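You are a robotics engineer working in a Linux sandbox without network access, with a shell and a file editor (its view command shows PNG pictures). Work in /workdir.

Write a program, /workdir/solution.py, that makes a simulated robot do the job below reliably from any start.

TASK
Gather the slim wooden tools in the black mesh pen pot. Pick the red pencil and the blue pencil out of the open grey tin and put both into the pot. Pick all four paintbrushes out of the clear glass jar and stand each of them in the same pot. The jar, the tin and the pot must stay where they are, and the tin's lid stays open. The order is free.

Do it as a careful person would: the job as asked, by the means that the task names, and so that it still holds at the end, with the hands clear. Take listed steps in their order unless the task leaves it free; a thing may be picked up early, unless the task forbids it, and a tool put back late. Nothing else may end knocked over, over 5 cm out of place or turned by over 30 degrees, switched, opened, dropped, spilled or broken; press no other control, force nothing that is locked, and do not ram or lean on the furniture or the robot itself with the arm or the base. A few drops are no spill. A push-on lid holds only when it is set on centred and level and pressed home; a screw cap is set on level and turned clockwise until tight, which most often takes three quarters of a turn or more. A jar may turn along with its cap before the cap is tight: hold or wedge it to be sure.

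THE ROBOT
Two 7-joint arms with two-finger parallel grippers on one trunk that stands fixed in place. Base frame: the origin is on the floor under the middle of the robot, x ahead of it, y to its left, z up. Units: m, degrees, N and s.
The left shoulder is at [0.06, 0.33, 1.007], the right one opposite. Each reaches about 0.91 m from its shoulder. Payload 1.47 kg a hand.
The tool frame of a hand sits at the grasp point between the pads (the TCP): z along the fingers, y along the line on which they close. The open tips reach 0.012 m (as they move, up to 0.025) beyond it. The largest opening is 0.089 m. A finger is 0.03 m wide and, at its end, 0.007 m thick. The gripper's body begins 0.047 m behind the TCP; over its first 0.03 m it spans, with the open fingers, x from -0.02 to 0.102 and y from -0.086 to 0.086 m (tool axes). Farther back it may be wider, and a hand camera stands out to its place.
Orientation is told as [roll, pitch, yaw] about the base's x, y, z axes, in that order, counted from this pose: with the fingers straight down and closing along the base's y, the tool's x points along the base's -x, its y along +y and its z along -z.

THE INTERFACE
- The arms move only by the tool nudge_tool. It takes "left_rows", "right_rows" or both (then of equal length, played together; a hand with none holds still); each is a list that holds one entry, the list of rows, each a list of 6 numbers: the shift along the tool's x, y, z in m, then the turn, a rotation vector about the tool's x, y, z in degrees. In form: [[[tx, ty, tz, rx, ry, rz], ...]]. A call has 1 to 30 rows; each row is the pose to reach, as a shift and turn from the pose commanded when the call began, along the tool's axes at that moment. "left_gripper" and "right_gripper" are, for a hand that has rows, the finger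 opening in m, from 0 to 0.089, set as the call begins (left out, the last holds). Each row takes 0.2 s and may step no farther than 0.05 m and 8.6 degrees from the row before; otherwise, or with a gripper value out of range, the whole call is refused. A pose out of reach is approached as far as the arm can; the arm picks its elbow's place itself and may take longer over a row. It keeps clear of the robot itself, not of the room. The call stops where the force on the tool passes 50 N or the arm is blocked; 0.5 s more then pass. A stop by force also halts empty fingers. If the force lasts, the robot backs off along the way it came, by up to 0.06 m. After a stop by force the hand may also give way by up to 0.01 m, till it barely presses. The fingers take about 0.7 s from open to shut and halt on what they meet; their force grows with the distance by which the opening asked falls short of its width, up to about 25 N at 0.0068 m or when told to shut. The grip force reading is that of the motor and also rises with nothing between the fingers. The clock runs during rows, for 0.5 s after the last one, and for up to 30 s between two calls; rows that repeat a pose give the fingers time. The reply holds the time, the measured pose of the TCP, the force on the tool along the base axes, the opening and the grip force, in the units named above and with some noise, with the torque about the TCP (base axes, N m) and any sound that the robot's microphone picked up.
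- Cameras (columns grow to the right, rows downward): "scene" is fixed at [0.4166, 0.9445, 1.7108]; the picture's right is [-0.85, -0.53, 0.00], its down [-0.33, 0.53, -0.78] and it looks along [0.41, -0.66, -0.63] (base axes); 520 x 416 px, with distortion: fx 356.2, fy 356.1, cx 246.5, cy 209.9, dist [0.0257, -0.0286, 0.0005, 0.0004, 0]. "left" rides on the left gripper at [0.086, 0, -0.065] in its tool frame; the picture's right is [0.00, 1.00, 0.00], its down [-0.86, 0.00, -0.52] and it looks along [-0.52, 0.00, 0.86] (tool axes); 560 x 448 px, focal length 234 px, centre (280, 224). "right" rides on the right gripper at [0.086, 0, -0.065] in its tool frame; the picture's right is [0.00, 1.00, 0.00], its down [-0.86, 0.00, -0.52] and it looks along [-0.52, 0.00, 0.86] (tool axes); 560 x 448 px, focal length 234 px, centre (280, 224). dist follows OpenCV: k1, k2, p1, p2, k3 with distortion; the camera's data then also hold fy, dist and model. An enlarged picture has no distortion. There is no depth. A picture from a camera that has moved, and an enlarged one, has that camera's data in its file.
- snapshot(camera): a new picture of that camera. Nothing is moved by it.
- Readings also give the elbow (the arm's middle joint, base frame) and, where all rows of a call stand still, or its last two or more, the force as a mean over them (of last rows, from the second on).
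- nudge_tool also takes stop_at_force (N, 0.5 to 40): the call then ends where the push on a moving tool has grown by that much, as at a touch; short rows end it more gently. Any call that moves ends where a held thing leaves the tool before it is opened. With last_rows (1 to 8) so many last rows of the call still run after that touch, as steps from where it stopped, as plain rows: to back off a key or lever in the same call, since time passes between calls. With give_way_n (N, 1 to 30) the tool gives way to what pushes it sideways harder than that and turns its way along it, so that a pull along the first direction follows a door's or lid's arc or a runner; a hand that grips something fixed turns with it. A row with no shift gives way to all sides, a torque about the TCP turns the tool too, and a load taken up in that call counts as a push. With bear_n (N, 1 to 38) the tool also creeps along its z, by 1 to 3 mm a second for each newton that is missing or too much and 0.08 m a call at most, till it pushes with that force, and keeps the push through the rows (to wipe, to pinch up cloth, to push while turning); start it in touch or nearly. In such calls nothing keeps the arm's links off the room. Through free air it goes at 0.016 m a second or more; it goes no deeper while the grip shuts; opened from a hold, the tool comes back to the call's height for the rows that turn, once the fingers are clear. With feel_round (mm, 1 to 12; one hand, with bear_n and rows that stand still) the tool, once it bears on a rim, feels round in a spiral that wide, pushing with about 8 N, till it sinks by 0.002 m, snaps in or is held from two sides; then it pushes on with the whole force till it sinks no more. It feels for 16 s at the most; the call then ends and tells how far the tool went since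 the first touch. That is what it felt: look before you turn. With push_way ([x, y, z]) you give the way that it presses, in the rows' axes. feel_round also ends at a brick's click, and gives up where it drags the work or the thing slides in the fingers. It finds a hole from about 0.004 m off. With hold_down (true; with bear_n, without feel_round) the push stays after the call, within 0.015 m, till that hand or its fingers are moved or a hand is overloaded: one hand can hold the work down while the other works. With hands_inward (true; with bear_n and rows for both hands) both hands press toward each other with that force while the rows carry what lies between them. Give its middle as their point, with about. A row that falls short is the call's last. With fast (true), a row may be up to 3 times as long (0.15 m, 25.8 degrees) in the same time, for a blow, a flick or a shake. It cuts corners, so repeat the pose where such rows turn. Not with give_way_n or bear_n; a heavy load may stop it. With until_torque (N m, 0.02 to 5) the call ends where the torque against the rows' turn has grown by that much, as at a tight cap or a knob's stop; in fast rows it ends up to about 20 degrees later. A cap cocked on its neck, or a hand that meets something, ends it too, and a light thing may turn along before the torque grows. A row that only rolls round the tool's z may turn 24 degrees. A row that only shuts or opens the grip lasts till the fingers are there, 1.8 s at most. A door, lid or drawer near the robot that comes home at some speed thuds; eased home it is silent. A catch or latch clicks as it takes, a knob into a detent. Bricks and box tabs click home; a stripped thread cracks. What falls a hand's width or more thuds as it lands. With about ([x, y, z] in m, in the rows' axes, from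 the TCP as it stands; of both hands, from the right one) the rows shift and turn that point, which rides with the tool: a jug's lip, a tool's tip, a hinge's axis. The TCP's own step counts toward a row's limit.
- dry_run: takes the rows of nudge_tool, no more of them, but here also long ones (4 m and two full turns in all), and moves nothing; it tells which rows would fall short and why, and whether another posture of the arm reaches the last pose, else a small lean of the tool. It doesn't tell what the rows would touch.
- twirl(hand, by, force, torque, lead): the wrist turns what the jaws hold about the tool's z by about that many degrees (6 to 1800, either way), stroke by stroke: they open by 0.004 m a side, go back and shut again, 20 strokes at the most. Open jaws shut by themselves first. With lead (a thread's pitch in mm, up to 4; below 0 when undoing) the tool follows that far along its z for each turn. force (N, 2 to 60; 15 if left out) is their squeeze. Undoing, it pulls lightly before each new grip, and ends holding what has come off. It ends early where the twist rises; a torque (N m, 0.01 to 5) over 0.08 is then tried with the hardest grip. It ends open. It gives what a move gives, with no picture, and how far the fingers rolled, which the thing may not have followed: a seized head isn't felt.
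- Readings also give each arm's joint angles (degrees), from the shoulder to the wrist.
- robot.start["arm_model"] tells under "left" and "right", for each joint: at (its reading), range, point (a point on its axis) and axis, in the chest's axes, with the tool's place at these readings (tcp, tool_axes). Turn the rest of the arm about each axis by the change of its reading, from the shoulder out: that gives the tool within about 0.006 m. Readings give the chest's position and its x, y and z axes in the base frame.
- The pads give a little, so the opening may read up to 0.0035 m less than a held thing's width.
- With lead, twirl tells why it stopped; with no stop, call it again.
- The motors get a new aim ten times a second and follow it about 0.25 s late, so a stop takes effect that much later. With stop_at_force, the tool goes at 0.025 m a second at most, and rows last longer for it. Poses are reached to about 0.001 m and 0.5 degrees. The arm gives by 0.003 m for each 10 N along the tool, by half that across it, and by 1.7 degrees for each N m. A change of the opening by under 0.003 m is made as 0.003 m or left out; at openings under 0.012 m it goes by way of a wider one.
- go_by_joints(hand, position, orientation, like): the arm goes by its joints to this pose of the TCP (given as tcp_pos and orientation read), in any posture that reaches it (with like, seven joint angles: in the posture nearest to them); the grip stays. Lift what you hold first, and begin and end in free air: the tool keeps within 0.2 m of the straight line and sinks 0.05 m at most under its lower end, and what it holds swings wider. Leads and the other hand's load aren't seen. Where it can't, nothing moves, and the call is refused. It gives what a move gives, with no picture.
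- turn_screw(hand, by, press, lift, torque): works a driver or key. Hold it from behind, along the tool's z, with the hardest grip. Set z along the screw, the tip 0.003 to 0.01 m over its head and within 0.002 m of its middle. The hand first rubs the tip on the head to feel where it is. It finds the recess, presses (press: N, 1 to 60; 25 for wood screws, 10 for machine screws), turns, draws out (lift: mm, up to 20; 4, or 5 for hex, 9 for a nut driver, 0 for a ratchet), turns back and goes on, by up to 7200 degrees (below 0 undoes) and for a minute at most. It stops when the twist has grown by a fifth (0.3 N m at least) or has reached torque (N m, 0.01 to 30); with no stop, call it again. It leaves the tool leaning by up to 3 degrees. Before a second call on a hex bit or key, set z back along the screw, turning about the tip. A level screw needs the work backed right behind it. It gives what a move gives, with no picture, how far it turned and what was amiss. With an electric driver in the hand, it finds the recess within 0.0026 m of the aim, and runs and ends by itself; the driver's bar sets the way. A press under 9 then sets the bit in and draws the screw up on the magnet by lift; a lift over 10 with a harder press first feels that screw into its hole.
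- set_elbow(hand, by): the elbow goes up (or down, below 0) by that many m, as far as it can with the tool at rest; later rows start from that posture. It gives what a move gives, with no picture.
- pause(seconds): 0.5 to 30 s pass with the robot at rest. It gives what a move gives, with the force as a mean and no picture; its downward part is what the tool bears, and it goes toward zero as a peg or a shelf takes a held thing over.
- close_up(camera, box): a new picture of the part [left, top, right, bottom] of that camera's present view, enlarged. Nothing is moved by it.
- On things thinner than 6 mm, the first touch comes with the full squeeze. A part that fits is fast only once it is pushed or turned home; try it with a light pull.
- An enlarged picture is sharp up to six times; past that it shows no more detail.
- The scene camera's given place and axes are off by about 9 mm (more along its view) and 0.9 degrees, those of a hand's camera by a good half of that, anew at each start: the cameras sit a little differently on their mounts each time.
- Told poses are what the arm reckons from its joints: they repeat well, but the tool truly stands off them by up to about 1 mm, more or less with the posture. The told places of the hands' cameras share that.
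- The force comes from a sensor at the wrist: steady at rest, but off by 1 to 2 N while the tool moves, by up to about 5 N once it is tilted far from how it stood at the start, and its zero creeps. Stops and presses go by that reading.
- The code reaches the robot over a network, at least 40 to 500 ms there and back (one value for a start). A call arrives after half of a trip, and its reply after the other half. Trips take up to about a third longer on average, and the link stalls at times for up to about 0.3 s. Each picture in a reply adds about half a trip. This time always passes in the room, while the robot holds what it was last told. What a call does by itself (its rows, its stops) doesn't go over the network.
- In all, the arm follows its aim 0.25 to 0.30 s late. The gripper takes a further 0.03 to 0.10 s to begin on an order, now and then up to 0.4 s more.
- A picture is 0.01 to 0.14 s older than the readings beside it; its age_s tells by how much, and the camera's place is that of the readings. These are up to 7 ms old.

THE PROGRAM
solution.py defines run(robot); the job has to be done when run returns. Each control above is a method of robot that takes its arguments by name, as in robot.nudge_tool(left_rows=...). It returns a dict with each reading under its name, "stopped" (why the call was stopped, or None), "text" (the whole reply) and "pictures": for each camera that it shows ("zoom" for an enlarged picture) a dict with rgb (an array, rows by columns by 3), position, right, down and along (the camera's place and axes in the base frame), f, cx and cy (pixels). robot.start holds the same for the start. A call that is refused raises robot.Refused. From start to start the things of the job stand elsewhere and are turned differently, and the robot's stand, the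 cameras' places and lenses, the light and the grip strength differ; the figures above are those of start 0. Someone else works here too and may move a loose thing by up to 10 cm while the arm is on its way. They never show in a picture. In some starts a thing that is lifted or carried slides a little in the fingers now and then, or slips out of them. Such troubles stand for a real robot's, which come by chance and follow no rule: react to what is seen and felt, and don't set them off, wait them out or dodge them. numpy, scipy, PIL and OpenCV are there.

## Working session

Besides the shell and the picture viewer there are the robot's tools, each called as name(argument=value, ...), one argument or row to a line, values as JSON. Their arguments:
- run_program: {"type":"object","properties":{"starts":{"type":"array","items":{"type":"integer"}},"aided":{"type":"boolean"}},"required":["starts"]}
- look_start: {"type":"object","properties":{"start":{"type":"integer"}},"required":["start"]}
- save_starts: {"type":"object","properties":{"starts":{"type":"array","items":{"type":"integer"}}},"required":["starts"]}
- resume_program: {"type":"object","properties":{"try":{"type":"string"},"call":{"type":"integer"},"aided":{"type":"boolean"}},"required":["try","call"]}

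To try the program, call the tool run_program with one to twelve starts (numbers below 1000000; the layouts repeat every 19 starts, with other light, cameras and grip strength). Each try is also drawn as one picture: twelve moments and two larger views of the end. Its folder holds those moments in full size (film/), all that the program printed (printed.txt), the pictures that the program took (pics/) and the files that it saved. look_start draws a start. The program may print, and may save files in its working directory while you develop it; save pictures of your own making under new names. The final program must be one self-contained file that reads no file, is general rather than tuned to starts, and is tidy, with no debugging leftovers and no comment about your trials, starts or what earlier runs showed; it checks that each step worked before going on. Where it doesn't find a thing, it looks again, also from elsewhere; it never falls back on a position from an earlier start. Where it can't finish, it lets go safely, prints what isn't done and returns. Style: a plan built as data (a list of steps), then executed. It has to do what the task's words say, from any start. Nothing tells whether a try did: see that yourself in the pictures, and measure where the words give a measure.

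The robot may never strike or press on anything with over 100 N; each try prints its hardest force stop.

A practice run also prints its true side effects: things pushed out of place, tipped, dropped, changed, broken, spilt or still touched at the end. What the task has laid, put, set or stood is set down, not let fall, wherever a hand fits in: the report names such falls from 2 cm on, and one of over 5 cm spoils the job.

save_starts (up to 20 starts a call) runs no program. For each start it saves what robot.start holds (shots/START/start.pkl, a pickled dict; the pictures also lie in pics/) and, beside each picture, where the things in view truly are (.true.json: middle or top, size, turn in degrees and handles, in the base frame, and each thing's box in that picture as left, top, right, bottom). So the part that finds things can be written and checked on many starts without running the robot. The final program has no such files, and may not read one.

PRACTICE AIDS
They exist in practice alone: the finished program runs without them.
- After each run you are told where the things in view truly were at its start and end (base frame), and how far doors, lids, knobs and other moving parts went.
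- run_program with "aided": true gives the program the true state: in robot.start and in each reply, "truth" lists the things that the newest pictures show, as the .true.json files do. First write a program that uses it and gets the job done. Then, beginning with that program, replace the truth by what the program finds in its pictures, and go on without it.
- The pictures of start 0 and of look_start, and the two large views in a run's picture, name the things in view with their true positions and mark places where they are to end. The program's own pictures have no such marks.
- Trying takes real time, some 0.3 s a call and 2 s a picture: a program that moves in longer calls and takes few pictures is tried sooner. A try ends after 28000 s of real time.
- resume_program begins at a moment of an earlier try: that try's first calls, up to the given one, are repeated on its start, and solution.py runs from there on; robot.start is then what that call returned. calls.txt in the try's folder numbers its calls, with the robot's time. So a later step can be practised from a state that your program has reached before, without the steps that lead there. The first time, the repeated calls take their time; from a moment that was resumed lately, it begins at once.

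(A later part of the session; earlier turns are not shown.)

run_program(
  starts=[167,168,169,170,171,172,173,174,175,176,177,178],
)

```text
start 167: the program ran to its end; ended at 800 s after 287 calls; force stops 0; side effects: none; picture: runs/043_start167/film.png
truly, at the start (base frame, m): art brush middle [0.631, -0.23, 0.926], turned -72.0 degrees; pen pot top [0.628, 0.108, 0.804], turned 155.0 degrees; display stand middle [1.253, 0.605, 0.935], turned -90.0 degrees; art brush middle [0.642, -0.224, 0.926], turned -40.0 degrees; art brush middle [0.647, -0.207, 0.926], turned 7.0 degrees; art brush middle [0.64, -0.197, 0.924], turned 4.0 degrees; pencil middle [0.622, 0.27, 0.806], turned -90.0 degrees; pencil middle [0.588, 0.27, 0.806], turned -90.0 degrees; pen pot middle [0.628, 0.108, 0.849], turned 155.0 degrees; cash tin lid middle [0.706, 0.27, 0.924], turned to 105.0 degrees (shut 0.0, open 105.0); cash tin middle [0.622, 0.27, 0.829], turned -90.0 degrees
truly, at the end (base frame, m): art brush middle [0.658, 0.113, 0.898], turned 24.0 degrees; pen pot top [0.628, 0.108, 0.804], turned 155.0 degrees; display stand middle [1.253, 0.605, 0.935], turned -90.0 degrees; art brush middle [0.647, 0.132, 0.899], turned 27.0 degrees; art brush middle [0.642, 0.138, 0.9], turned 33.0 degrees; art brush middle [0.66, 0.105, 0.9], turned 19.0 degrees; pencil middle [0.643, 0.113, 0.876], turned 28.0 degrees; pencil middle [0.64, 0.12, 0.876], turned 28.0 degrees; cash tin lid middle [0.706, 0.27, 0.924], turned to 105.0 degrees (shut 0.0, open 105.0); brush jar middle [0.625, -0.21, 0.875], turned -90.0 degrees; cash tin middle [0.622, 0.27, 0.829], turned -90.0 degrees
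truly, parts that move: cash tin lid turns from 0 (shut) to 105 (open) degrees: 105 at the start, 105 to 105 on the way, 105 at the end; tag topper punch lever turns from 0 (shut) to 11 (open) degrees: -0 at the start, -0 to -0 on the way, -0 at the end

start 168: the program ran to its end; ended at 639 s after 280 calls; force stops 0; side effects: none; picture: runs/043_start168/film.png
truly, at the start (base frame, m): art brush middle [0.581, -0.18, 0.926], turned -72.0 degrees; pen pot top [0.524, -0.017, 0.804], turned -73.0 degrees; display stand middle [1.167, 0.635, 0.935], turned 89.0 degrees; art brush middle [0.592, -0.174, 0.926], turned -40.0 degrees; art brush middle [0.597, -0.157, 0.926], turned 7.0 degrees; art brush middle [0.59, -0.147, 0.924], turned 4.0 degrees; pencil middle [0.572, 0.32, 0.806], turned -90.0 degrees; pencil middle [0.538, 0.32, 0.806], turned -90.0 degrees; brush jar middle [0.575, -0.16, 0.875], turned -90.0 degrees; pen pot middle [0.524, -0.017, 0.849], turned -73.0 degrees; cash tin lid middle [0.656, 0.32, 0.924], turned to 105.0 degrees (shut 0.0, open 105.0)
truly, at the end (base frame, m): art brush middle [0.555, -0.012, 0.897], turned 17.0 degrees; pen pot top [0.524, -0.017, 0.804], turned -73.0 degrees; display stand middle [1.167, 0.635, 0.935], turned 89.0 degrees; art brush middle [0.555, -0.02, 0.899], turned 11.0 degrees; art brush middle [0.545, 0.008, 0.9], turned 20.0 degrees; art brush middle [0.554, -0.029, 0.901], turned 7.0 degrees; pencil middle [0.538, -0.01, 0.876], turned 20.0 degrees; pencil middle [0.536, -0.003, 0.877], turned 20.0 degrees; cash tin lid middle [0.656, 0.32, 0.924], turned to 105.0 degrees (shut 0.0, open 105.0); cash tin middle [0.572, 0.32, 0.829], turned -90.0 degrees
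truly, parts that move: cash tin lid turns from 0 (shut) to 105 (open) degrees: 105 at the start, 105 to 105 on the way, 105 at the end; tag topper punch lever turns from 0 (shut) to 11 (open) degrees: -0 at the start, -0 to -0 on the way, -0 at the end

start 169: the program ran to its end; ended at 749 s after 290 calls; force stops 0; side effects: none; picture: runs/043_start169/film.png
truly, at the start (base frame, m): art brush middle [0.581, -0.23, 0.926], turned -72.0 degrees; pen pot top [0.612, -0.044, 0.804], turned -100.0 degrees; display stand middle [1.203, 0.605, 0.935], turned -90.0 degrees; art brush middle [0.592, -0.224, 0.926], turned -40.0 degrees; art brush middle [0.597, -0.207, 0.926], turned 7.0 degrees; art brush middle [0.59, -0.197, 0.924], turned 4.0 degrees; pencil middle [0.572, 0.27, 0.806], turned -90.0 degrees; pencil middle [0.538, 0.27, 0.806], turned -90.0 degrees; brush jar middle [0.575, -0.21, 0.875], turned -90.0 degrees; cash tin lid middle [0.656, 0.27, 0.924], turned to 105.0 degrees (shut 0.0, open 105.0); cash tin middle [0.572, 0.27, 0.829], turned -90.0 degrees; pen pot middle [0.612, -0.044, 0.849], turned -100.0 degrees
truly, at the end (base frame, m): art brush middle [0.643, -0.039, 0.898], turned 19.0 degrees; pen pot top [0.612, -0.044, 0.804], turned -100.0 degrees; display stand middle [1.203, 0.605, 0.935], turned -90.0 degrees; art brush middle [0.644, -0.049, 0.9], turned 19.0 degrees; art brush middle [0.633, -0.018, 0.9], turned 18.0 degrees; art brush middle [0.64, -0.061, 0.899], turned -6.0 degrees; pencil middle [0.627, -0.036, 0.876], turned 18.0 degrees; pencil middle [0.624, -0.029, 0.877], turned 17.0 degrees; cash tin lid middle [0.656, 0.27, 0.924], turned to 105.0 degrees (shut 0.0, open 105.0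); brush jar middle [0.575, -0.21, 0.875], turned -90.0 degrees; cash tin middle [0.572, 0.27, 0.829], turned -90.0 degrees
truly, parts that move: cash tin lid turns from 0 (shut) to 105 (open) degrees: 105 at the start, 105 to 105 on the way, 105 at the end; tag topper punch lever turns from 0 (shut) to 11 (open) degrees: -0 at the start, -0 to -0 on the way, -0 at the end

start 170: the program ran to its end; ended at 759 s after 309 calls; force stops 0; side effects: none; picture: runs/043_start170/film.png
truly, at the start (base frame, m): art brush middle [0.631, -0.23, 0.926], turned -72.0 degrees; pen pot top [0.671, 0.062, 0.804], turned 151.0 degrees; display stand middle [1.22, 0.599, 0.935], turned 87.0 degrees; art brush middle [0.642, -0.224, 0.926], turned -40.0 degrees; art brush middle [0.647, -0.207, 0.926], turned 7.0 degrees; art brush middle [0.64, -0.197, 0.924], turned 4.0 degrees; pencil middle [0.622, 0.27, 0.806], turned -90.0 degrees; pencil middle [0.588, 0.27, 0.806], turned -90.0 degrees; cash tin lid middle [0.706, 0.27, 0.924], turned to 105.0 degrees (shut 0.0, open 105.0); cash tin middle [0.622, 0.27, 0.829], turned -90.0 degrees; pen pot middle [0.671, 0.062, 0.849], turned 151.0 degrees
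truly, at the end (base frame, m): art brush middle [0.695, 0.083, 0.898], turned 22.0 degrees; pen pot top [0.671, 0.062, 0.804], turned 151.0 degrees; display stand middle [1.22, 0.599, 0.935], turned 87.0 degrees; art brush middle [0.703, 0.062, 0.898], turned 18.0 degrees; art brush middle [0.703, 0.053, 0.901], turned 18.0 degrees; art brush middle [0.687, 0.091, 0.9], turned 28.0 degrees; pencil middle [0.687, 0.064, 0.876], turned 22.0 degrees; pencil middle [0.685, 0.071, 0.876], turned 22.0 degrees; cash tin lid middle [0.706, 0.27, 0.924], turned to 105.0 degrees (shut 0.0, open 105.0); brush jar middle [0.625, -0.21, 0.875], turned -90.0 degrees; cash tin middle [0.622, 0.27, 0.829], turned -90.0 degrees
truly, parts that move: cash tin lid turns from 0 (shut) to 105 (open) degrees: 105 at the start, 105 to 105 on the way, 105 at the end; tag topper punch lever turns from 0 (shut) to 11 (open) degrees: -0 at the start, -0 to -0 on the way, -0 at the end
Setback in trying to see all six tools stand in the pot: it is not seen

start 171: the program ran to its end; ended at 901 s after 390 calls; force stops 0; side effects: none; picture: runs/043_start171/film.png
truly, at the start (base frame, m): art brush middle [0.681, -0.28, 0.926], turned -72.0 degrees; pen pot top [0.579, -0.202, 0.804], turned 10.0 degrees; display stand middle [1.288, 0.561, 0.935], turned 101.0 degrees; art brush middle [0.692, -0.274, 0.926], turned -40.0 degrees; art brush middle [0.697, -0.257, 0.926], turned 7.0 degrees; art brush middle [0.69, -0.247, 0.924], turned 4.0 degrees; pencil middle [0.672, 0.22, 0.806], turned -90.0 degrees; pencil middle [0.638, 0.22, 0.806], turned -90.0 degrees; pen pot middle [0.579, -0.202, 0.849], turned 10.0 degrees; brush jar middle [0.675,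 -0.26, 0.875], turned -90.0 degrees
truly, at the end (base frame, m): art brush middle [0.609, -0.211, 0.897], turned -8.0 degrees; pen pot top [0.579, -0.202, 0.804], turned 10.0 degrees; display stand middle [1.288, 0.561, 0.935], turned 101.0 degrees; art brush middle [0.605, -0.218, 0.899], turned -13.0 degrees; art brush middle [0.601, -0.227, 0.901], turned -16.0 degrees; art brush middle [0.609, -0.188, 0.899], turned -2.0 degrees; pencil middle [0.595, -0.203, 0.876], turned -4.0 degrees; pencil middle [0.595, -0.195, 0.876], turned -4.0 degrees; pen pot middle [0.579, -0.202, 0.849], turned 10.0 degrees; brush jar middle [0.675, -0.26, 0.875], turned -90.0 degrees
truly, parts that move: cash tin lid turns from 0 (shut) to 105 (open) degrees: 105 at the start, 105 to 105 on the way, 105 at the end; tag topper punch lever turns from 0 (shut) to 11 (open) degrees: -0 at the start, -0 to -0 on the way, -0 at the end
Setback in trying to put the second pencil into the pot: the left hand did not get there (stopped in row 8 (left hand): the held thing left the tool; the commanded pose is now the measured one)
Setback in trying to put the second pencil into the pot: the left hand did not get there (stopped in row 15 (left hand): the held thing left the tool; the commanded pose is now the measured one)

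start 172: the program ran to its end; ended at 687 s after 281 calls; force stops 0; side effects: none; picture: runs/043_start172/film.png
truly, at the start (base frame, m): art brush middle [0.631, -0.23, 0.926], turned -72.0 degrees; pen pot top [0.556, 0.093, 0.804], turned -180.0 degrees; display stand middle [1.253, 0.605, 0.935], turned -90.0 degrees; art brush middle [0.642, -0.224, 0.926], turned -40.0 degrees; art brush middle [0.647, -0.207, 0.926], turned 7.0 degrees; art brush middle [0.64, -0.197, 0.924], turned 4.0 degrees; pencil middle [0.622, 0.27, 0.806], turned -90.0 degrees; pencil middle [0.588, 0.27, 0.806], turned -90.0 degrees; pen pot middle [0.556, 0.093, 0.849], turned -180.0 degrees; cash tin lid middle [0.706, 0.27, 0.924], turned to 105.0 degrees (shut 0.0, open 105.0); cash tin middle [0.622, 0.27, 0.829], turned -90.0 degrees
truly, at the end (base frame, m): art brush middle [0.587, 0.093, 0.897], turned 14.0 degrees; pen pot top [0.556, 0.092, 0.804], turned -180.0 degrees; display stand middle [1.253, 0.605, 0.935], turned -90.0 degrees; art brush middle [0.586, 0.084, 0.901], turned 13.0 degrees; art brush middle [0.579, 0.113, 0.899], turned 19.0 degrees; art brush middle [0.574, 0.121, 0.9], turned 23.0 degrees; pencil middle [0.572, 0.095, 0.876], turned 19.0 degrees; pencil middle [0.57, 0.102, 0.876], turned 18.0 degrees; cash tin lid middle [0.706, 0.27, 0.924], turned to 105.0 degrees (shut 0.0, open 105.0); brush jar middle [0.625, -0.21, 0.875], turned -90.0 degrees; cash tin middle [0.622, 0.27, 0.829], turned -90.0 degrees
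truly, parts that move: cash tin lid turns from 0 (shut) to 105 (open) degrees: 105 at the start, 105 to 105 on the way, 105 at the end; tag topper punch lever turns from 0 (shut) to 11 (open) degrees: -0 at the start, -0 to -0 on the way, -0 at the end

start 173: the program ran to its end; ended at 707 s after 293 calls; force stops 0; side effects: none; picture: runs/043_start173/film.png
truly, at the start (base frame, m): art brush middle [0.631, -0.18, 0.926], turned -72.0 degrees; pen pot top [0.664, 0.021, 0.804], turned 79.0 degrees; display stand middle [1.242, 0.699, 0.935], turned 88.0 degrees; art brush middle [0.642, -0.174, 0.926], turned -40.0 degrees; art brush middle [0.647, -0.157, 0.926], turned 7.0 degrees; art brush middle [0.64, -0.147, 0.924], turned 4.0 degrees; pencil middle [0.622, 0.32, 0.806], turned -90.0 degrees; pencil middle [0.588, 0.32, 0.806], turned -90.0 degrees
truly, at the end (base frame, m): art brush middle [0.694, 0.026, 0.897], turned 14.0 degrees; pen pot top [0.664, 0.021, 0.804], turned 79.0 degrees; display stand middle [1.242, 0.699, 0.935], turned 88.0 degrees; art brush middle [0.695, 0.008, 0.9], turned 8.0 degrees; art brush middle [0.681, 0.046, 0.901], turned 27.0 degrees; art brush middle [0.695, 0.018, 0.898], turned 9.0 degrees; pencil middle [0.679, 0.028, 0.876], turned 18.0 degrees; pencil middle [0.677, 0.039, 0.879], turned 9.0 degrees; cash tin lid middle [0.706, 0.32, 0.924], turned to 105.0 degrees (shut 0.0, open 105.0); cash tin middle [0.622, 0.32, 0.829], turned -90.0 degrees
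truly, parts that move: cash tin lid turns from 0 (shut) to 105 (open) degrees: 105 at the start, 105 to 105 on the way, 105 at the end; tag topper punch lever turns from 0 (shut) to 11 (open) degrees: -0 at the start, -0 to -0 on the way, -0 at the end

start 174: the program ran to its end; ended at 694 s after 286 calls; force stops 0; side effects: none; picture: runs/043_start174/film.png
truly, at the start (base frame, m): art brush middle [0.681, -0.23, 0.926], turned -72.0 degrees; pen pot top [0.647, 0.079, 0.804], turned 141.0 degrees; display stand middle [1.303, 0.605, 0.935], turned -90.0 degrees; art brush middle [0.692, -0.224, 0.926], turned -40.0 degrees; art brush middle [0.697, -0.207, 0.926], turned 7.0 degrees; art brush middle [0.69, -0.197, 0.924], turned 4.0 degrees; pencil middle [0.672, 0.27, 0.806], turned -90.0 degrees; pencil middle [0.638, 0.27, 0.806], turned -90.0 degrees; pen pot middle [0.647, 0.079, 0.849], turned 141.0 degrees
truly, at the end (base frame, m): art brush middle [0.673, 0.094, 0.897], turned 38.0 degrees; pen pot top [0.647, 0.079, 0.804], turned 141.0 degrees; display stand middle [1.303, 0.605, 0.935], turned -90.0 degrees; art brush middle [0.677, 0.087, 0.899], turned 34.0 degrees; art brush middle [0.657, 0.109, 0.9], turned 46.0 degrees; art brush middle [0.679, 0.078, 0.901], turned 28.0 degrees; pencil middle [0.658, 0.091, 0.876], turned 42.0 degrees; pencil middle [0.653, 0.096, 0.877], turned 42.0 degrees
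truly, parts that move: cash tin lid turns from 0 (shut) to 105 (open) degrees: 105 at the start, 105 to 105 on the way, 105 at the end; tag topper punch lever turns from 0 (shut) to 11 (open) degrees: -0 at the start, -0 to -0 on the way, -0 at the end

start 175: the program ran to its end; ended at 1013 s after 411 calls; force stops 0; side effects: none; picture: runs/043_start175/film.png
truly, at the start (base frame, m): art brush middle [0.581, -0.23, 0.926], turned -72.0 degrees; pen pot top [0.614, -0.044, 0.804], turned -52.0 degrees; display stand middle [1.203, 0.605, 0.935], turned -90.0 degrees; art brush middle [0.592, -0.224, 0.926], turned -40.0 degrees; art brush middle [0.597, -0.207, 0.926], turned 7.0 degrees; art brush middle [0.59, -0.197, 0.924], turned 4.0 degrees; pencil middle [0.572, 0.27, 0.806], turned -90.0 degrees; pencil middle [0.538, 0.27, 0.806], turned -90.0 degrees; cash tin lid middle [0.656, 0.27, 0.924], turned to 105.0 degrees (shut 0.0, open 105.0); pen pot middle [0.614, -0.044, 0.849], turned -52.0 degrees; cash tin middle [0.572, 0.27, 0.829], turned -90.0 degrees
truly, at the end (base frame, m): art brush middle [0.645, -0.04, 0.896], turned 13.0 degrees; pen pot top [0.614, -0.044, 0.804], turned -52.0 degrees; display stand middle [1.203, 0.605, 0.935], turned -90.0 degrees; art brush middle [0.644, -0.048, 0.899], turned 8.0 degrees; art brush middle [0.644, -0.057, 0.9], turned 7.0 degrees; art brush middle [0.636, -0.019, 0.901], turned 15.0 degrees; pencil middle [0.627, -0.03, 0.877], turned 16.0 degrees; pencil middle [0.628, -0.037, 0.876], turned 16.0 degrees; cash tin lid middle [0.657, 0.27, 0.924], turned to 105.0 degrees (shut 0.0, open 105.0); brush jar middle [0.575, -0.21, 0.875], turned -90.0 degrees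; cash tin middle [0.573, 0.27, 0.829], turned -90.0 degrees
truly, parts that move: cash tin lid turns from 0 (shut) to 105 (open) degrees: 105 at the start, 105 to 105 on the way, 105 at the end; tag topper punch lever turns from 0 (shut) to 11 (open) degrees: -0 at the start, -0 to -0 on the way, -0 at the end
Setback in trying to put the first pencil into the pot: the fingers did not close on the blue pencil alone
Setback in trying to put the second pencil into the pot: there was no room to take the blue pencil
Setback in trying to put the second pencil into the pot: there was no room to take the blue pencil
Setback in trying to put the second pencil into the pot: the left hand did not get there (stopped in row 19 (left hand): the held thing left the tool; the commanded pose is now the measured one)

start 176: the program ran to its end; ended at 741 s after 289 calls; force stops 0; side effects: none; picture: runs/043_start176/film.png
truly, at the start (base frame, m): art brush middle [0.631, -0.23, 0.926], turned -72.0 degrees; pen pot top [0.634, -0.064, 0.804], turned 83.0 degrees; display stand middle [1.235, 0.604, 0.935], turned 95.0 degrees; art brush middle [0.642, -0.224, 0.926], turned -40.0 degrees; art brush middle [0.647, -0.207, 0.926], turned 7.0 degrees; art brush middle [0.64, -0.197, 0.924], turned 4.0 degrees; pencil middle [0.622, 0.27, 0.806], turned -90.0 degrees; pencil middle [0.588, 0.27, 0.806], turned -90.0 degrees; cash tin lid middle [0.706, 0.27, 0.924], turned to 105.0 degrees (shut 0.0, open 105.0); pen pot middle [0.634, -0.064, 0.849], turned 83.0 degrees; cash tin middle [0.622, 0.27, 0.829], turned -90.0 degrees
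truly, at the end (base frame, m): art brush middle [0.663, -0.051, 0.897], turned 4.0 degrees; pen pot top [0.634, -0.064, 0.804], turned 83.0 degrees; display stand middle [1.235, 0.604, 0.935], turned 95.0 degrees; art brush middle [0.663, -0.073, 0.898], turned 1.0 degrees; art brush middle [0.659, -0.045, 0.9], turned 9.0 degrees; art brush middle [0.661, -0.083, 0.901], turned -5.0 degrees; pencil middle [0.651, -0.068, 0.876], turned 4.0 degrees; pencil middle [0.649, -0.06, 0.876], turned 4.0 degrees; cash tin lid middle [0.706, 0.27, 0.924], turned to 105.0 degrees (shut 0.0, open 105.0); brush jar middle [0.625, -0.21, 0.875], turned -90.0 degrees; cash tin middle [0.622, 0.27, 0.829], turned -90.0 degrees
truly, parts that move: cash tin lid turns from 0 (shut) to 105 (open) degrees: 105 at the start, 105 to 105 on the way, 105 at the end; tag topper punch lever turns from 0 (shut) to 11 (open) degrees: -0 at the start, -0 to -0 on the way, -0 at the end

start 177: the program ran to its end; ended at 893 s after 383 calls; force stops 0; side effects: none; picture: runs/043_start177/film.png
truly, at the start (base frame, m): art brush middle [0.581, -0.28, 0.926], turned -72.0 degrees; pen pot top [0.546, -0.049, 0.804], turned -58.0 degrees; display stand middle [1.203, 0.555, 0.935], turned -90.0 degrees; art brush middle [0.592, -0.274, 0.926], turned -40.0 degrees; art brush middle [0.597, -0.257, 0.926], turned 7.0 degrees; art brush middle [0.59, -0.247, 0.924], turned 4.0 degrees; pencil middle [0.572, 0.22, 0.806], turned -90.0 degrees; pencil middle [0.538, 0.22, 0.806], turned -90.0 degrees; pen pot middle [0.546, -0.049, 0.849], turned -58.0 degrees; cash tin lid middle [0.656, 0.22, 0.924], turned to 105.0 degrees (shut 0.0, open 105.0); cash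 tin middle [0.572, 0.22, 0.829], turned -90.0 degrees
truly, at the end (base frame, m): art brush middle [0.577, -0.063, 0.897], turned -16.0 degrees; pen pot top [0.549, -0.051, 0.804], turned -56.0 degrees; display stand middle [1.203, 0.555, 0.935], turned -90.0 degrees; art brush middle [0.572, -0.07, 0.899], turned -19.0 degrees; art brush middle [0.567, -0.078, 0.901], turned -22.0 degrees; art brush middle [0.576, -0.032, 0.9], turned 2.0 degrees; pencil middle [0.565, -0.053, 0.876], turned -12.0 degrees; pencil middle [0.569, -0.041, 0.879], turned -23.0 degrees; brush jar middle [0.575, -0.26, 0.875], turned -90.0 degrees; cash tin lid middle [0.656, 0.22, 0.924], turned to 105.0 degrees (shut 0.0, open 105.0); cash tin middle [0.572, 0.22, 0.829], turned -90.0 degrees
truly, parts that move: cash tin lid turns from 0 (shut) to 105 (open) degrees: 105 at the start, 105 to 105 on the way, 105 at the end; tag topper punch lever turns from 0 (shut) to 11 (open) degrees: -0 at the start, -0 to -0 on the way, -0 at the end
Setback in trying to put the first pencil into the pot: the left hand did not get there (stopped in row 1 (left hand): the held thing left the tool; the commanded pose is now the measured one)
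Setback in trying to put the second pencil into the pot: the left hand did not get there (stopped in row 9 (left hand): the held thing left the tool; the commanded pose is now the measured one)

start 178: the program ran to its end; ended at 685 s after 287 calls; force stops 0; side effects: none; picture: runs/043_start178/film.png
truly, at the start (base frame, m): art brush middle [0.581, -0.23, 0.926], turned -72.0 degrees; pen pot top [0.631, -0.065, 0.804], turned -50.0 degrees; display stand middle [1.236, 0.654, 0.935], turned 91.0 degrees; art brush middle [0.592, -0.224, 0.926], turned -40.0 degrees; art brush middle [0.597, -0.207, 0.926], turned 7.0 degrees; art brush middle [0.59, -0.197, 0.924], turned 4.0 degrees; pencil middle [0.572, 0.27, 0.806], turned -90.0 degrees; pencil middle [0.538, 0.27, 0.806], turned -90.0 degrees; cash tin lid middle [0.656, 0.27, 0.924], turned to 105.0 degrees (shut 0.0, open 105.0); cash tin middle [0.572, 0.27, 0.829], turned -90.0 degrees; pen pot middle [0.631, -0.065, 0.849], turned -50.0 degrees
truly, at the end (base frame, m): art brush middle [0.662, -0.064, 0.898], turned 15.0 degrees; pen pot top [0.631, -0.065, 0.804], turned -50.0 degrees; display stand middle [1.236, 0.654, 0.935], turned 91.0 degrees; art brush middle [0.662, -0.073, 0.9], turned 11.0 degrees; art brush middle [0.654, -0.042, 0.901], turned 12.0 degrees; art brush middle [0.662, -0.079, 0.906], turned 20.0 degrees; pencil middle [0.647, -0.062, 0.876], turned 18.0 degrees; pencil middle [0.645, -0.051, 0.878], turned 11.0 degrees; cash tin lid middle [0.656, 0.27, 0.924], turned to 105.0 degrees (shut 0.0, open 105.0); brush jar middle [0.575, -0.21, 0.875], turned -90.0 degrees; cash tin middle [0.572, 0.27, 0.829], turned -90.0 degrees
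truly, parts that move: cash tin lid turns from 0 (shut) to 105 (open) degrees: 105 at the start, 105 to 105 on the way, 105 at the end; tag topper punch lever turns from 0 (shut) to 11 (open) degrees: -0 at the start, -0 to -0 on the way, -0 at the end
```

```bash
cd /workdir && grep -H "left the tool" runs/0{31,34,37,38,41,43}_start*/printed.txt | sed -E 's/Setback in trying to //; s/: the (left|right) hand did not get there.*row ([0-9]+).*/ row \2/' ; echo; for f in runs/0{22,23,27,28,30,32}_start*/log.txt; do if grep -q "left the tool" $f; then echo "## $f"; grep -n -B3 "play.*left the tool" $f | cut -c1-110 | head -12; fi; done | head -150
```

```text
runs/034_start124/printed.txt:put the first pencil into the pot row 4
runs/034_start128/printed.txt:put the first pencil into the pot row 4
runs/034_start128/printed.txt:put the first pencil into the pot row 7
runs/037_start126/printed.txt:put the first pencil into the pot row 13
runs/037_start141/printed.txt:put the first pencil into the pot row 4
runs/037_start141/printed.txt:stand the first paintbrush in the pot row 17
runs/037_start142/printed.txt:put the second pencil into the pot row 6
runs/038_start143/printed.txt:stand the fourth paintbrush in the pot row 14
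runs/038_start145/printed.txt:stand the third paintbrush in the pot row 15
runs/038_start151/printed.txt:put the second pencil into the pot row 5
runs/038_start151/printed.txt:stand the second paintbrush in the pot row 20
runs/041_start161/printed.txt:put the first pencil into the pot row 20
runs/041_start162/printed.txt:put the first pencil into the pot row 7
runs/041_start163/printed.txt:put the second pencil into the pot row 16
runs/043_start171/printed.txt:put the second pencil into the pot row 8
runs/043_start171/printed.txt:put the second pencil into the pot row 15
runs/043_start175/printed.txt:put the second pencil into the pot row 19
runs/043_start177/printed.txt:put the first pencil into the pot row 1
runs/043_start177/printed.txt:put the second pencil into the pot row 9

## runs/022_start44/log.txt
53-    play l t=147.2 [571, 176, 827] miss 0.5 0.3 gap 0.0078 F [0.0, -0.2, -0.1] [11, 22, 6, 112, -3, 46, -71
54-    play l t=149.4 [571, 176, 907] miss 1.1 0.2 gap 0.0078 F [-0.1, -0.2, 0.1] [10, 16, 7, 108, -2, 57, -72
55-  placing left c=3.3 at [564, -51, 930] head 11 down 29 q=[51, 22, -2, 110, -84, 50, 123] | grip 128.0 slan
56:    play l t=151.6 [570, 176, 980] miss 145.5 80.6 gap 0.0 F [-0.1, -0.1, 0.0] [10, 12, 7, 101, -2, 68, -72
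--
427-    play r t=984.3 [803, -230, 828] miss 4.1 0.1 gap 0.0144 F [-0.2, -0.4, 1.4] [14, 58, -13, 56, 13, 54, 
428-    play r t=985.5 [802, -230, 828] miss 0.8 0.0 gap 0.0144 F [-0.9, -0.8, 2.6] [14, 58, -13, 56, 13, 54, 
429-    play r t=992.1 [802, -230, 828] miss 0.6 0.0 gap 0.0081 F [-0.3, 0.1, 2.8] [14, 58, -13, 56, 13, 54, -
430:    play r t=993.8 [802, -231, 876] miss 1.5 0.1 gap 0.0 F [-0.2, -0.5, 0.7] [14, 56, -13, 53, 12, 60, -5]
--
549-    play r t=1267.1 [689, -145, 826] miss 4.6 0.2 gap 0.0148 F [0.5, -0.5, 1.0] [22, 44, -7, 77, 6, 58, 17
550-    play r t=1268.3 [689, -145, 826] miss 0.5 0.0 gap 0.0148 F [0.4, -0.4, 0.9] [22, 44, -7, 77, 6, 58, 17
## runs/022_start45/log.txt
55-    play l t=144.8 [572, 226, 907] miss 0.6 0.0 gap 0.0077 F [0.0, 0.1, -0.1] [9, 13, 3, 110, -1, 56, -78] 
56-  placing left c=3.1 at [648, -67, 931] head 11 down 29 q=[54, 34, -13, 93, -77, 42, 114] | grip 128.0 slan
57-    TEXT heard: thud
58:    play l t=147.3 [579, 224, 1018] miss 208.4 79.3 gap 0.0 F [0.2, -0.2, -0.3] [10, 9, 3, 98, -2, 72, -74]
## runs/023_start46/log.txt
141-    play l t=328.6 [540, 211, 897] miss 0.3 0.2 gap 0.0065 F [0.2, 0.2, -0.2] [24, 12, -11, 114, 4, 58, -8
142-  placing left c=2.2 at [725, 90, 938] head 33 down 25 q=[46, 38, -17, 89, -72, 51, 100] | grip 140.0 slan
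143-    TEXT heard: thud
144:    play l t=331.5 [572, 214, 1014] miss 190.1 71.3 gap 0.0 F [-0.1, 0.1, -0.1] [24, 10, -11, 97, -2, 74, 
## runs/023_start48/log.txt
57-    play l t=146.7 [622, 228, 907] miss 0.1 0.1 gap 0.0072 F [0.0, 0.1, -0.2] [15, 22, -5, 98, 2, 60, -81] 
58-  placing left c=3.1 at [766, 120, 930] head 32 down 25 q=[44, 43, -22, 84, -70, 43, 106] | grip 128.0 slan
59-    TEXT heard: thud
60:    play l t=150.2 [692, 238, 1040] miss 119.6 54.0 gap 0.0 F [0.1, 0.1, 0.2] [20, 27, -10, 72, -7, 74, -50
## runs/023_start49/log.txt
54-    play l t=135.1 [573, 229, 828] miss 5.8 0.0 gap 0.0148 F [-0.7, 0.1, 0.6] [29, 21, -19, 115, 10, 45, -8
55-    play l t=136.2 [573, 229, 828] miss 0.7 0.0 gap 0.0148 F [-0.7, -0.2, 2.1] [29, 21, -19, 115, 10, 45, -
56-    play l t=138.1 [573, 229, 827] miss 0.3 0.0 gap 0.007 F [-0.2, 0.2, 2.1] [29, 21, -19, 115, 10, 45, -85
57:    play l t=140.1 [573, 229, 907] miss 0.4 0.1 gap 0.0 F [-0.1, -0.1, -0.1] [29, 14, -19, 110, 6, 56, -83]
--
449-    play r t=950.8 [652, -18, 1134] miss 1.7 0.2 gap 0.007 F [0.0, 0.6, -0.2] [50, 12, -18, 93, -33, 41, -
450-    play l t=953.2 [420, 450, 1171] miss 1.1 0.3 gap 0.0218 F [0.2, 0.5, 0.4] [-6, -19, -17, 103, 9, 93, -
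451-    play r t=958.3 [625, -50, 1003] miss 1.4 0.2 gap 0.007 F [0.1, 0.7, 0.9] [34, 28, -17, 77, 23, 73, -78
452:    play r t=959.6 [625, -50, 941] miss 59.5 0.2 gap 0.0 F [0.3, 0.6, -0.3] [34, 29, -15, 84, 24, 64, -80]
## runs/023_start51/log.txt
104-    play l t=254.3 [590, 177, 828] miss 0.7 0.1 gap 0.0065 F [-0.2, 0.4, 1.3] [21, 28, -6, 103, 5, 53, -78
105-    play l t=256.5 [590, 178, 908] miss 0.6 0.2 gap 0.0065 F [-0.3, 0.3, 0.4] [21, 22, -6, 98, 4, 65, -76]
106-  placing left c=3.3 at [563, -91, 929] head 7 down 29 q=[55, 26, -3, 105, -83, 48, 120] | grip 128.0 slan
107:    play l t=260.8 [646, 116, 1005] miss 95.3 36.2 gap 0.0 F [-1.6, 0.5, 0.9] [41, 22, -15, 90, -25, 61, -
## runs/023_start53/log.txt
669-      truth brush[657, 117, 897]121 pot[628, 108, 804] brush[658, 109, 898]68 brush[824, -192, 804]90 brus
670-  placing left c=0.3 at [674, 93, 971] head -19 down 65 q=[21, 20, 1, 99, -2, 36, 4] | grip 168.0 slant 36
671-    TEXT heard: thud
672:    play l t=1422.7 [702, -128, 1146] miss 87.3 6.5 gap 0.0 F [-0.3, 0.4, 0.3] [37, 47, 4, 34, -16, 61, 25
## runs/027_start56/log.txt
96-    play l t=231.5 [591, 229, 907] miss 0.6 0.5 gap 0.0068 F [0.0, 0.1, -0.2] [36, 22, -29, 100, 12, 65, -8
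97-  placing left c=3.9 at [683, 78, 929] head 22 down 27 q=[40, 28, -9, 103, -86, 44, 121] | grip 128.0 slant
98-    TEXT heard: thud
99:    play l t=233.8 [591, 229, 986] miss 127.2 80.2 gap 0.0 F [-0.3, -0.1, -0.3] [35, 18, -29, 92, 9, 76, -8
--
261-  placing right c=3.6 at [695, 97, 984] head -5 down 33 q=[54, 39, -19, 80, -55, 33, 79] | grip 180.0 slan
262-    play r t=598.9 [719, -69, 1096] miss 0.8 0.2 gap 0.0068 F [-0.4, 0.4, -0.1] [54, 36, -46, 66, 14, 60, 
263-    TEXT heard: thud
264:    play r t=601.1 [712, 49, 1145] miss 79.7 5.8 gap 0.0 F [-0.5, 0.3, 0.1] [70, 42, -56, 66, 2, 45, 31] s
## runs/027_start63/log.txt
58-    play l t=135.7 [573, 176, 827] miss 0.5 0.1 gap 0.0148 F [0.0, 0.0, 0.5] [11, 22, 6, 112, -3, 45, -71] 
59-    play l t=137.6 [573, 176, 826] miss 0.7 0.1 gap 0.0 F [0.3, 0.0, 0.5] [11, 22, 6, 112, -3, 45, -71]  
60-  TROUBLE the fingers did not close on the blue pencil alone
61:    play l t=138.5 [573, 177, 837] miss 120.9 0.3 gap 0.0 F [-0.1, 0.0, -0.1] [11, 21, 6, 112, -3, 47, -71]
--
248-    play r t=557.5 [528, -187, 1147] miss 0.8 0.1 gap 0.0074 F [-1.6, -0.3, -1.0] [34, 28, 11, 68, -59, 12
249-  placing right c=2.2 at [576, -21, 979] head 11 down 59 q=[31, 8, 1, 117, -24, 28, 37] | grip 168.0 slant
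250-    TEXT heard: thud
251:    play r t=562.0 [597, -90, 1097] miss 76.3 38.2 gap 0.0 F [0.0, -0.2, -1.5] [21, 23, 23, 74, -43, 91, 7
## runs/028_start70/log.txt
59-    play l t=139.2 [621, 178, 907] miss 0.3 0.0 gap 0.0073 F [0.2, -0.2, -0.2] [-4, 26, 23, 94, -11, 62, -6
60-  placing left c=3.3 at [564, -90, 929] head 7 down 29 q=[55, 26, -4, 105, -83, 48, 120] | grip 128.0 slant
61-    TEXT heard: thud
62:    play l t=144.9 [627, -2, 1040] miss 1.2 0.1 gap 0.0 F [0.1, -0.1, 0.3] [34, 19, 9, 94, -58, 56, 60] sto
## runs/028_start71/log.txt
98-  placing left c=3.1 at [759, 111, 931] head 32 down 25 q=[44, 42, -22, 85, -70, 44, 106] | grip 128.0 slan
99-    play l t=271.7 [733, 249, 1052] miss 1.4 0.3 gap 0.0064 F [0.0, 0.8, 0.3] [48, 37, -46, 73, -11, 63, -3
100-    TEXT heard: thud, thud
101:    play l t=274.0 [765, 198, 1079] miss 82.1 31.4 gap 0.0 F [0.1, 0.3, 0.7] [57, 44, -57, 73, -12, 52, 28
## runs/028_start75/log.txt
52-    play l t=145.8 [623, 227, 827] miss 5.5 0.1 gap 0.0148 F [0.3, -0.3, 0.7] [20, 29, -11, 102, 7, 50, -84
53-    play l t=147.0 [623, 227, 827] miss 0.5 0.0 gap 0.0148 F [0.1, -0.2, 0.4] [20, 29, -11, 102, 7, 50, -84
54-    play l t=149.2 [624, 227, 826] miss 0.3 0.0 gap 0.0073 F [0.0, -0.4, 0.6] [20, 29, -10, 102, 7, 50, -84
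55:    play l t=151.1 [623, 227, 905] miss 1.4 0.0 gap 0.0 F [-0.2, -0.3, -0.1] [20, 23, -11, 97, 5, 60, -83] 
## runs/028_start76/log.txt
419-    play r t=887.9 [576, -468, 1247] miss 0.7 0.1 gap 0.0077 F [-0.1, 0.2, -0.8] [121, 0, -136, 78, 0, 80,
420-  TROUBLE it found no way there; nothing moved
421-    TEXT heard: thud, thud, thud
422:    play r t=890.8 [659, -443, 1156] miss 221.1 46.7 gap 0.0 F [0.5, 0.4, -1.1] [132, -27, -138, 63, 7, 85
## runs/030_start83/log.txt
92-    play l t=223.4 [542, 229, 827] miss 0.2 0.1 gap 0.0064 F [0.7, 0.5, 1.9] [34, 19, -24, 118, 11, 49, -86
93-    play l t=225.6 [542, 229, 908] miss 0.3 0.0 gap 0.0064 F [0.6, 0.4, 0.1] [34, 12, -24, 113, 6, 60, -83]
94-  placing left c=4.5 at [642, -49, 931] head 14 down 25 q=[53, 33, -10, 96, -83, 48, 119] | grip 128.0 slan
95:    play l t=229.1 [597, 138, 943] miss 154.2 63.1 gap 0.0 F [-0.6, 0.3, 0.4] [48, 21, -25, 99, -12, 61, -2
## runs/032_start102/log.txt
91-    play l t=204.4 [542, 227, 827] miss 0.4 0.5 gap 0.0069 F [-0.2, 0.0, 0.2] [35, 20, -25, 118, 12, 49, -8
92-    play l t=206.4 [542, 228, 908] miss 0.5 0.2 gap 0.0069 F [0.1, 0.2, -0.1] [36, 12, -26, 113, 7, 61, -83
93-  placing left c=4.5 at [642, -50, 932] head 14 down 25 q=[53, 33, -10, 96, -83, 48, 119] | grip 128.0 slan
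94:    play l t=210.7 [633, 69, 953] miss 84.9 32.3 gap 0.0 F [0.3, -0.3, 0.2] [64, 30, -36, 93, -21, 54, 11] 
## runs/032_start116/log.txt
227-    play r t=596.9 [619, -98, 1072] miss 1.3 0.2 gap 0.0067 F [0.2, -0.1, 0.1] [29, 23, -15, 72, 19, 82, 8
228-    play r t=601.9 [691, -62, 1082] miss 0.9 0.2 gap 0.0067 F [-0.6, 0.5, -0.1] [41, 28, -10, 73, -36, 64,
229-    TEXT heard: thud
230:    play r t=605.2 [705, 20, 1132] miss 0.4 0.1 gap 0.0 F [-0.6, 0.8, -0.2] [48, 29, -12, 74, -60, 54, -10
```

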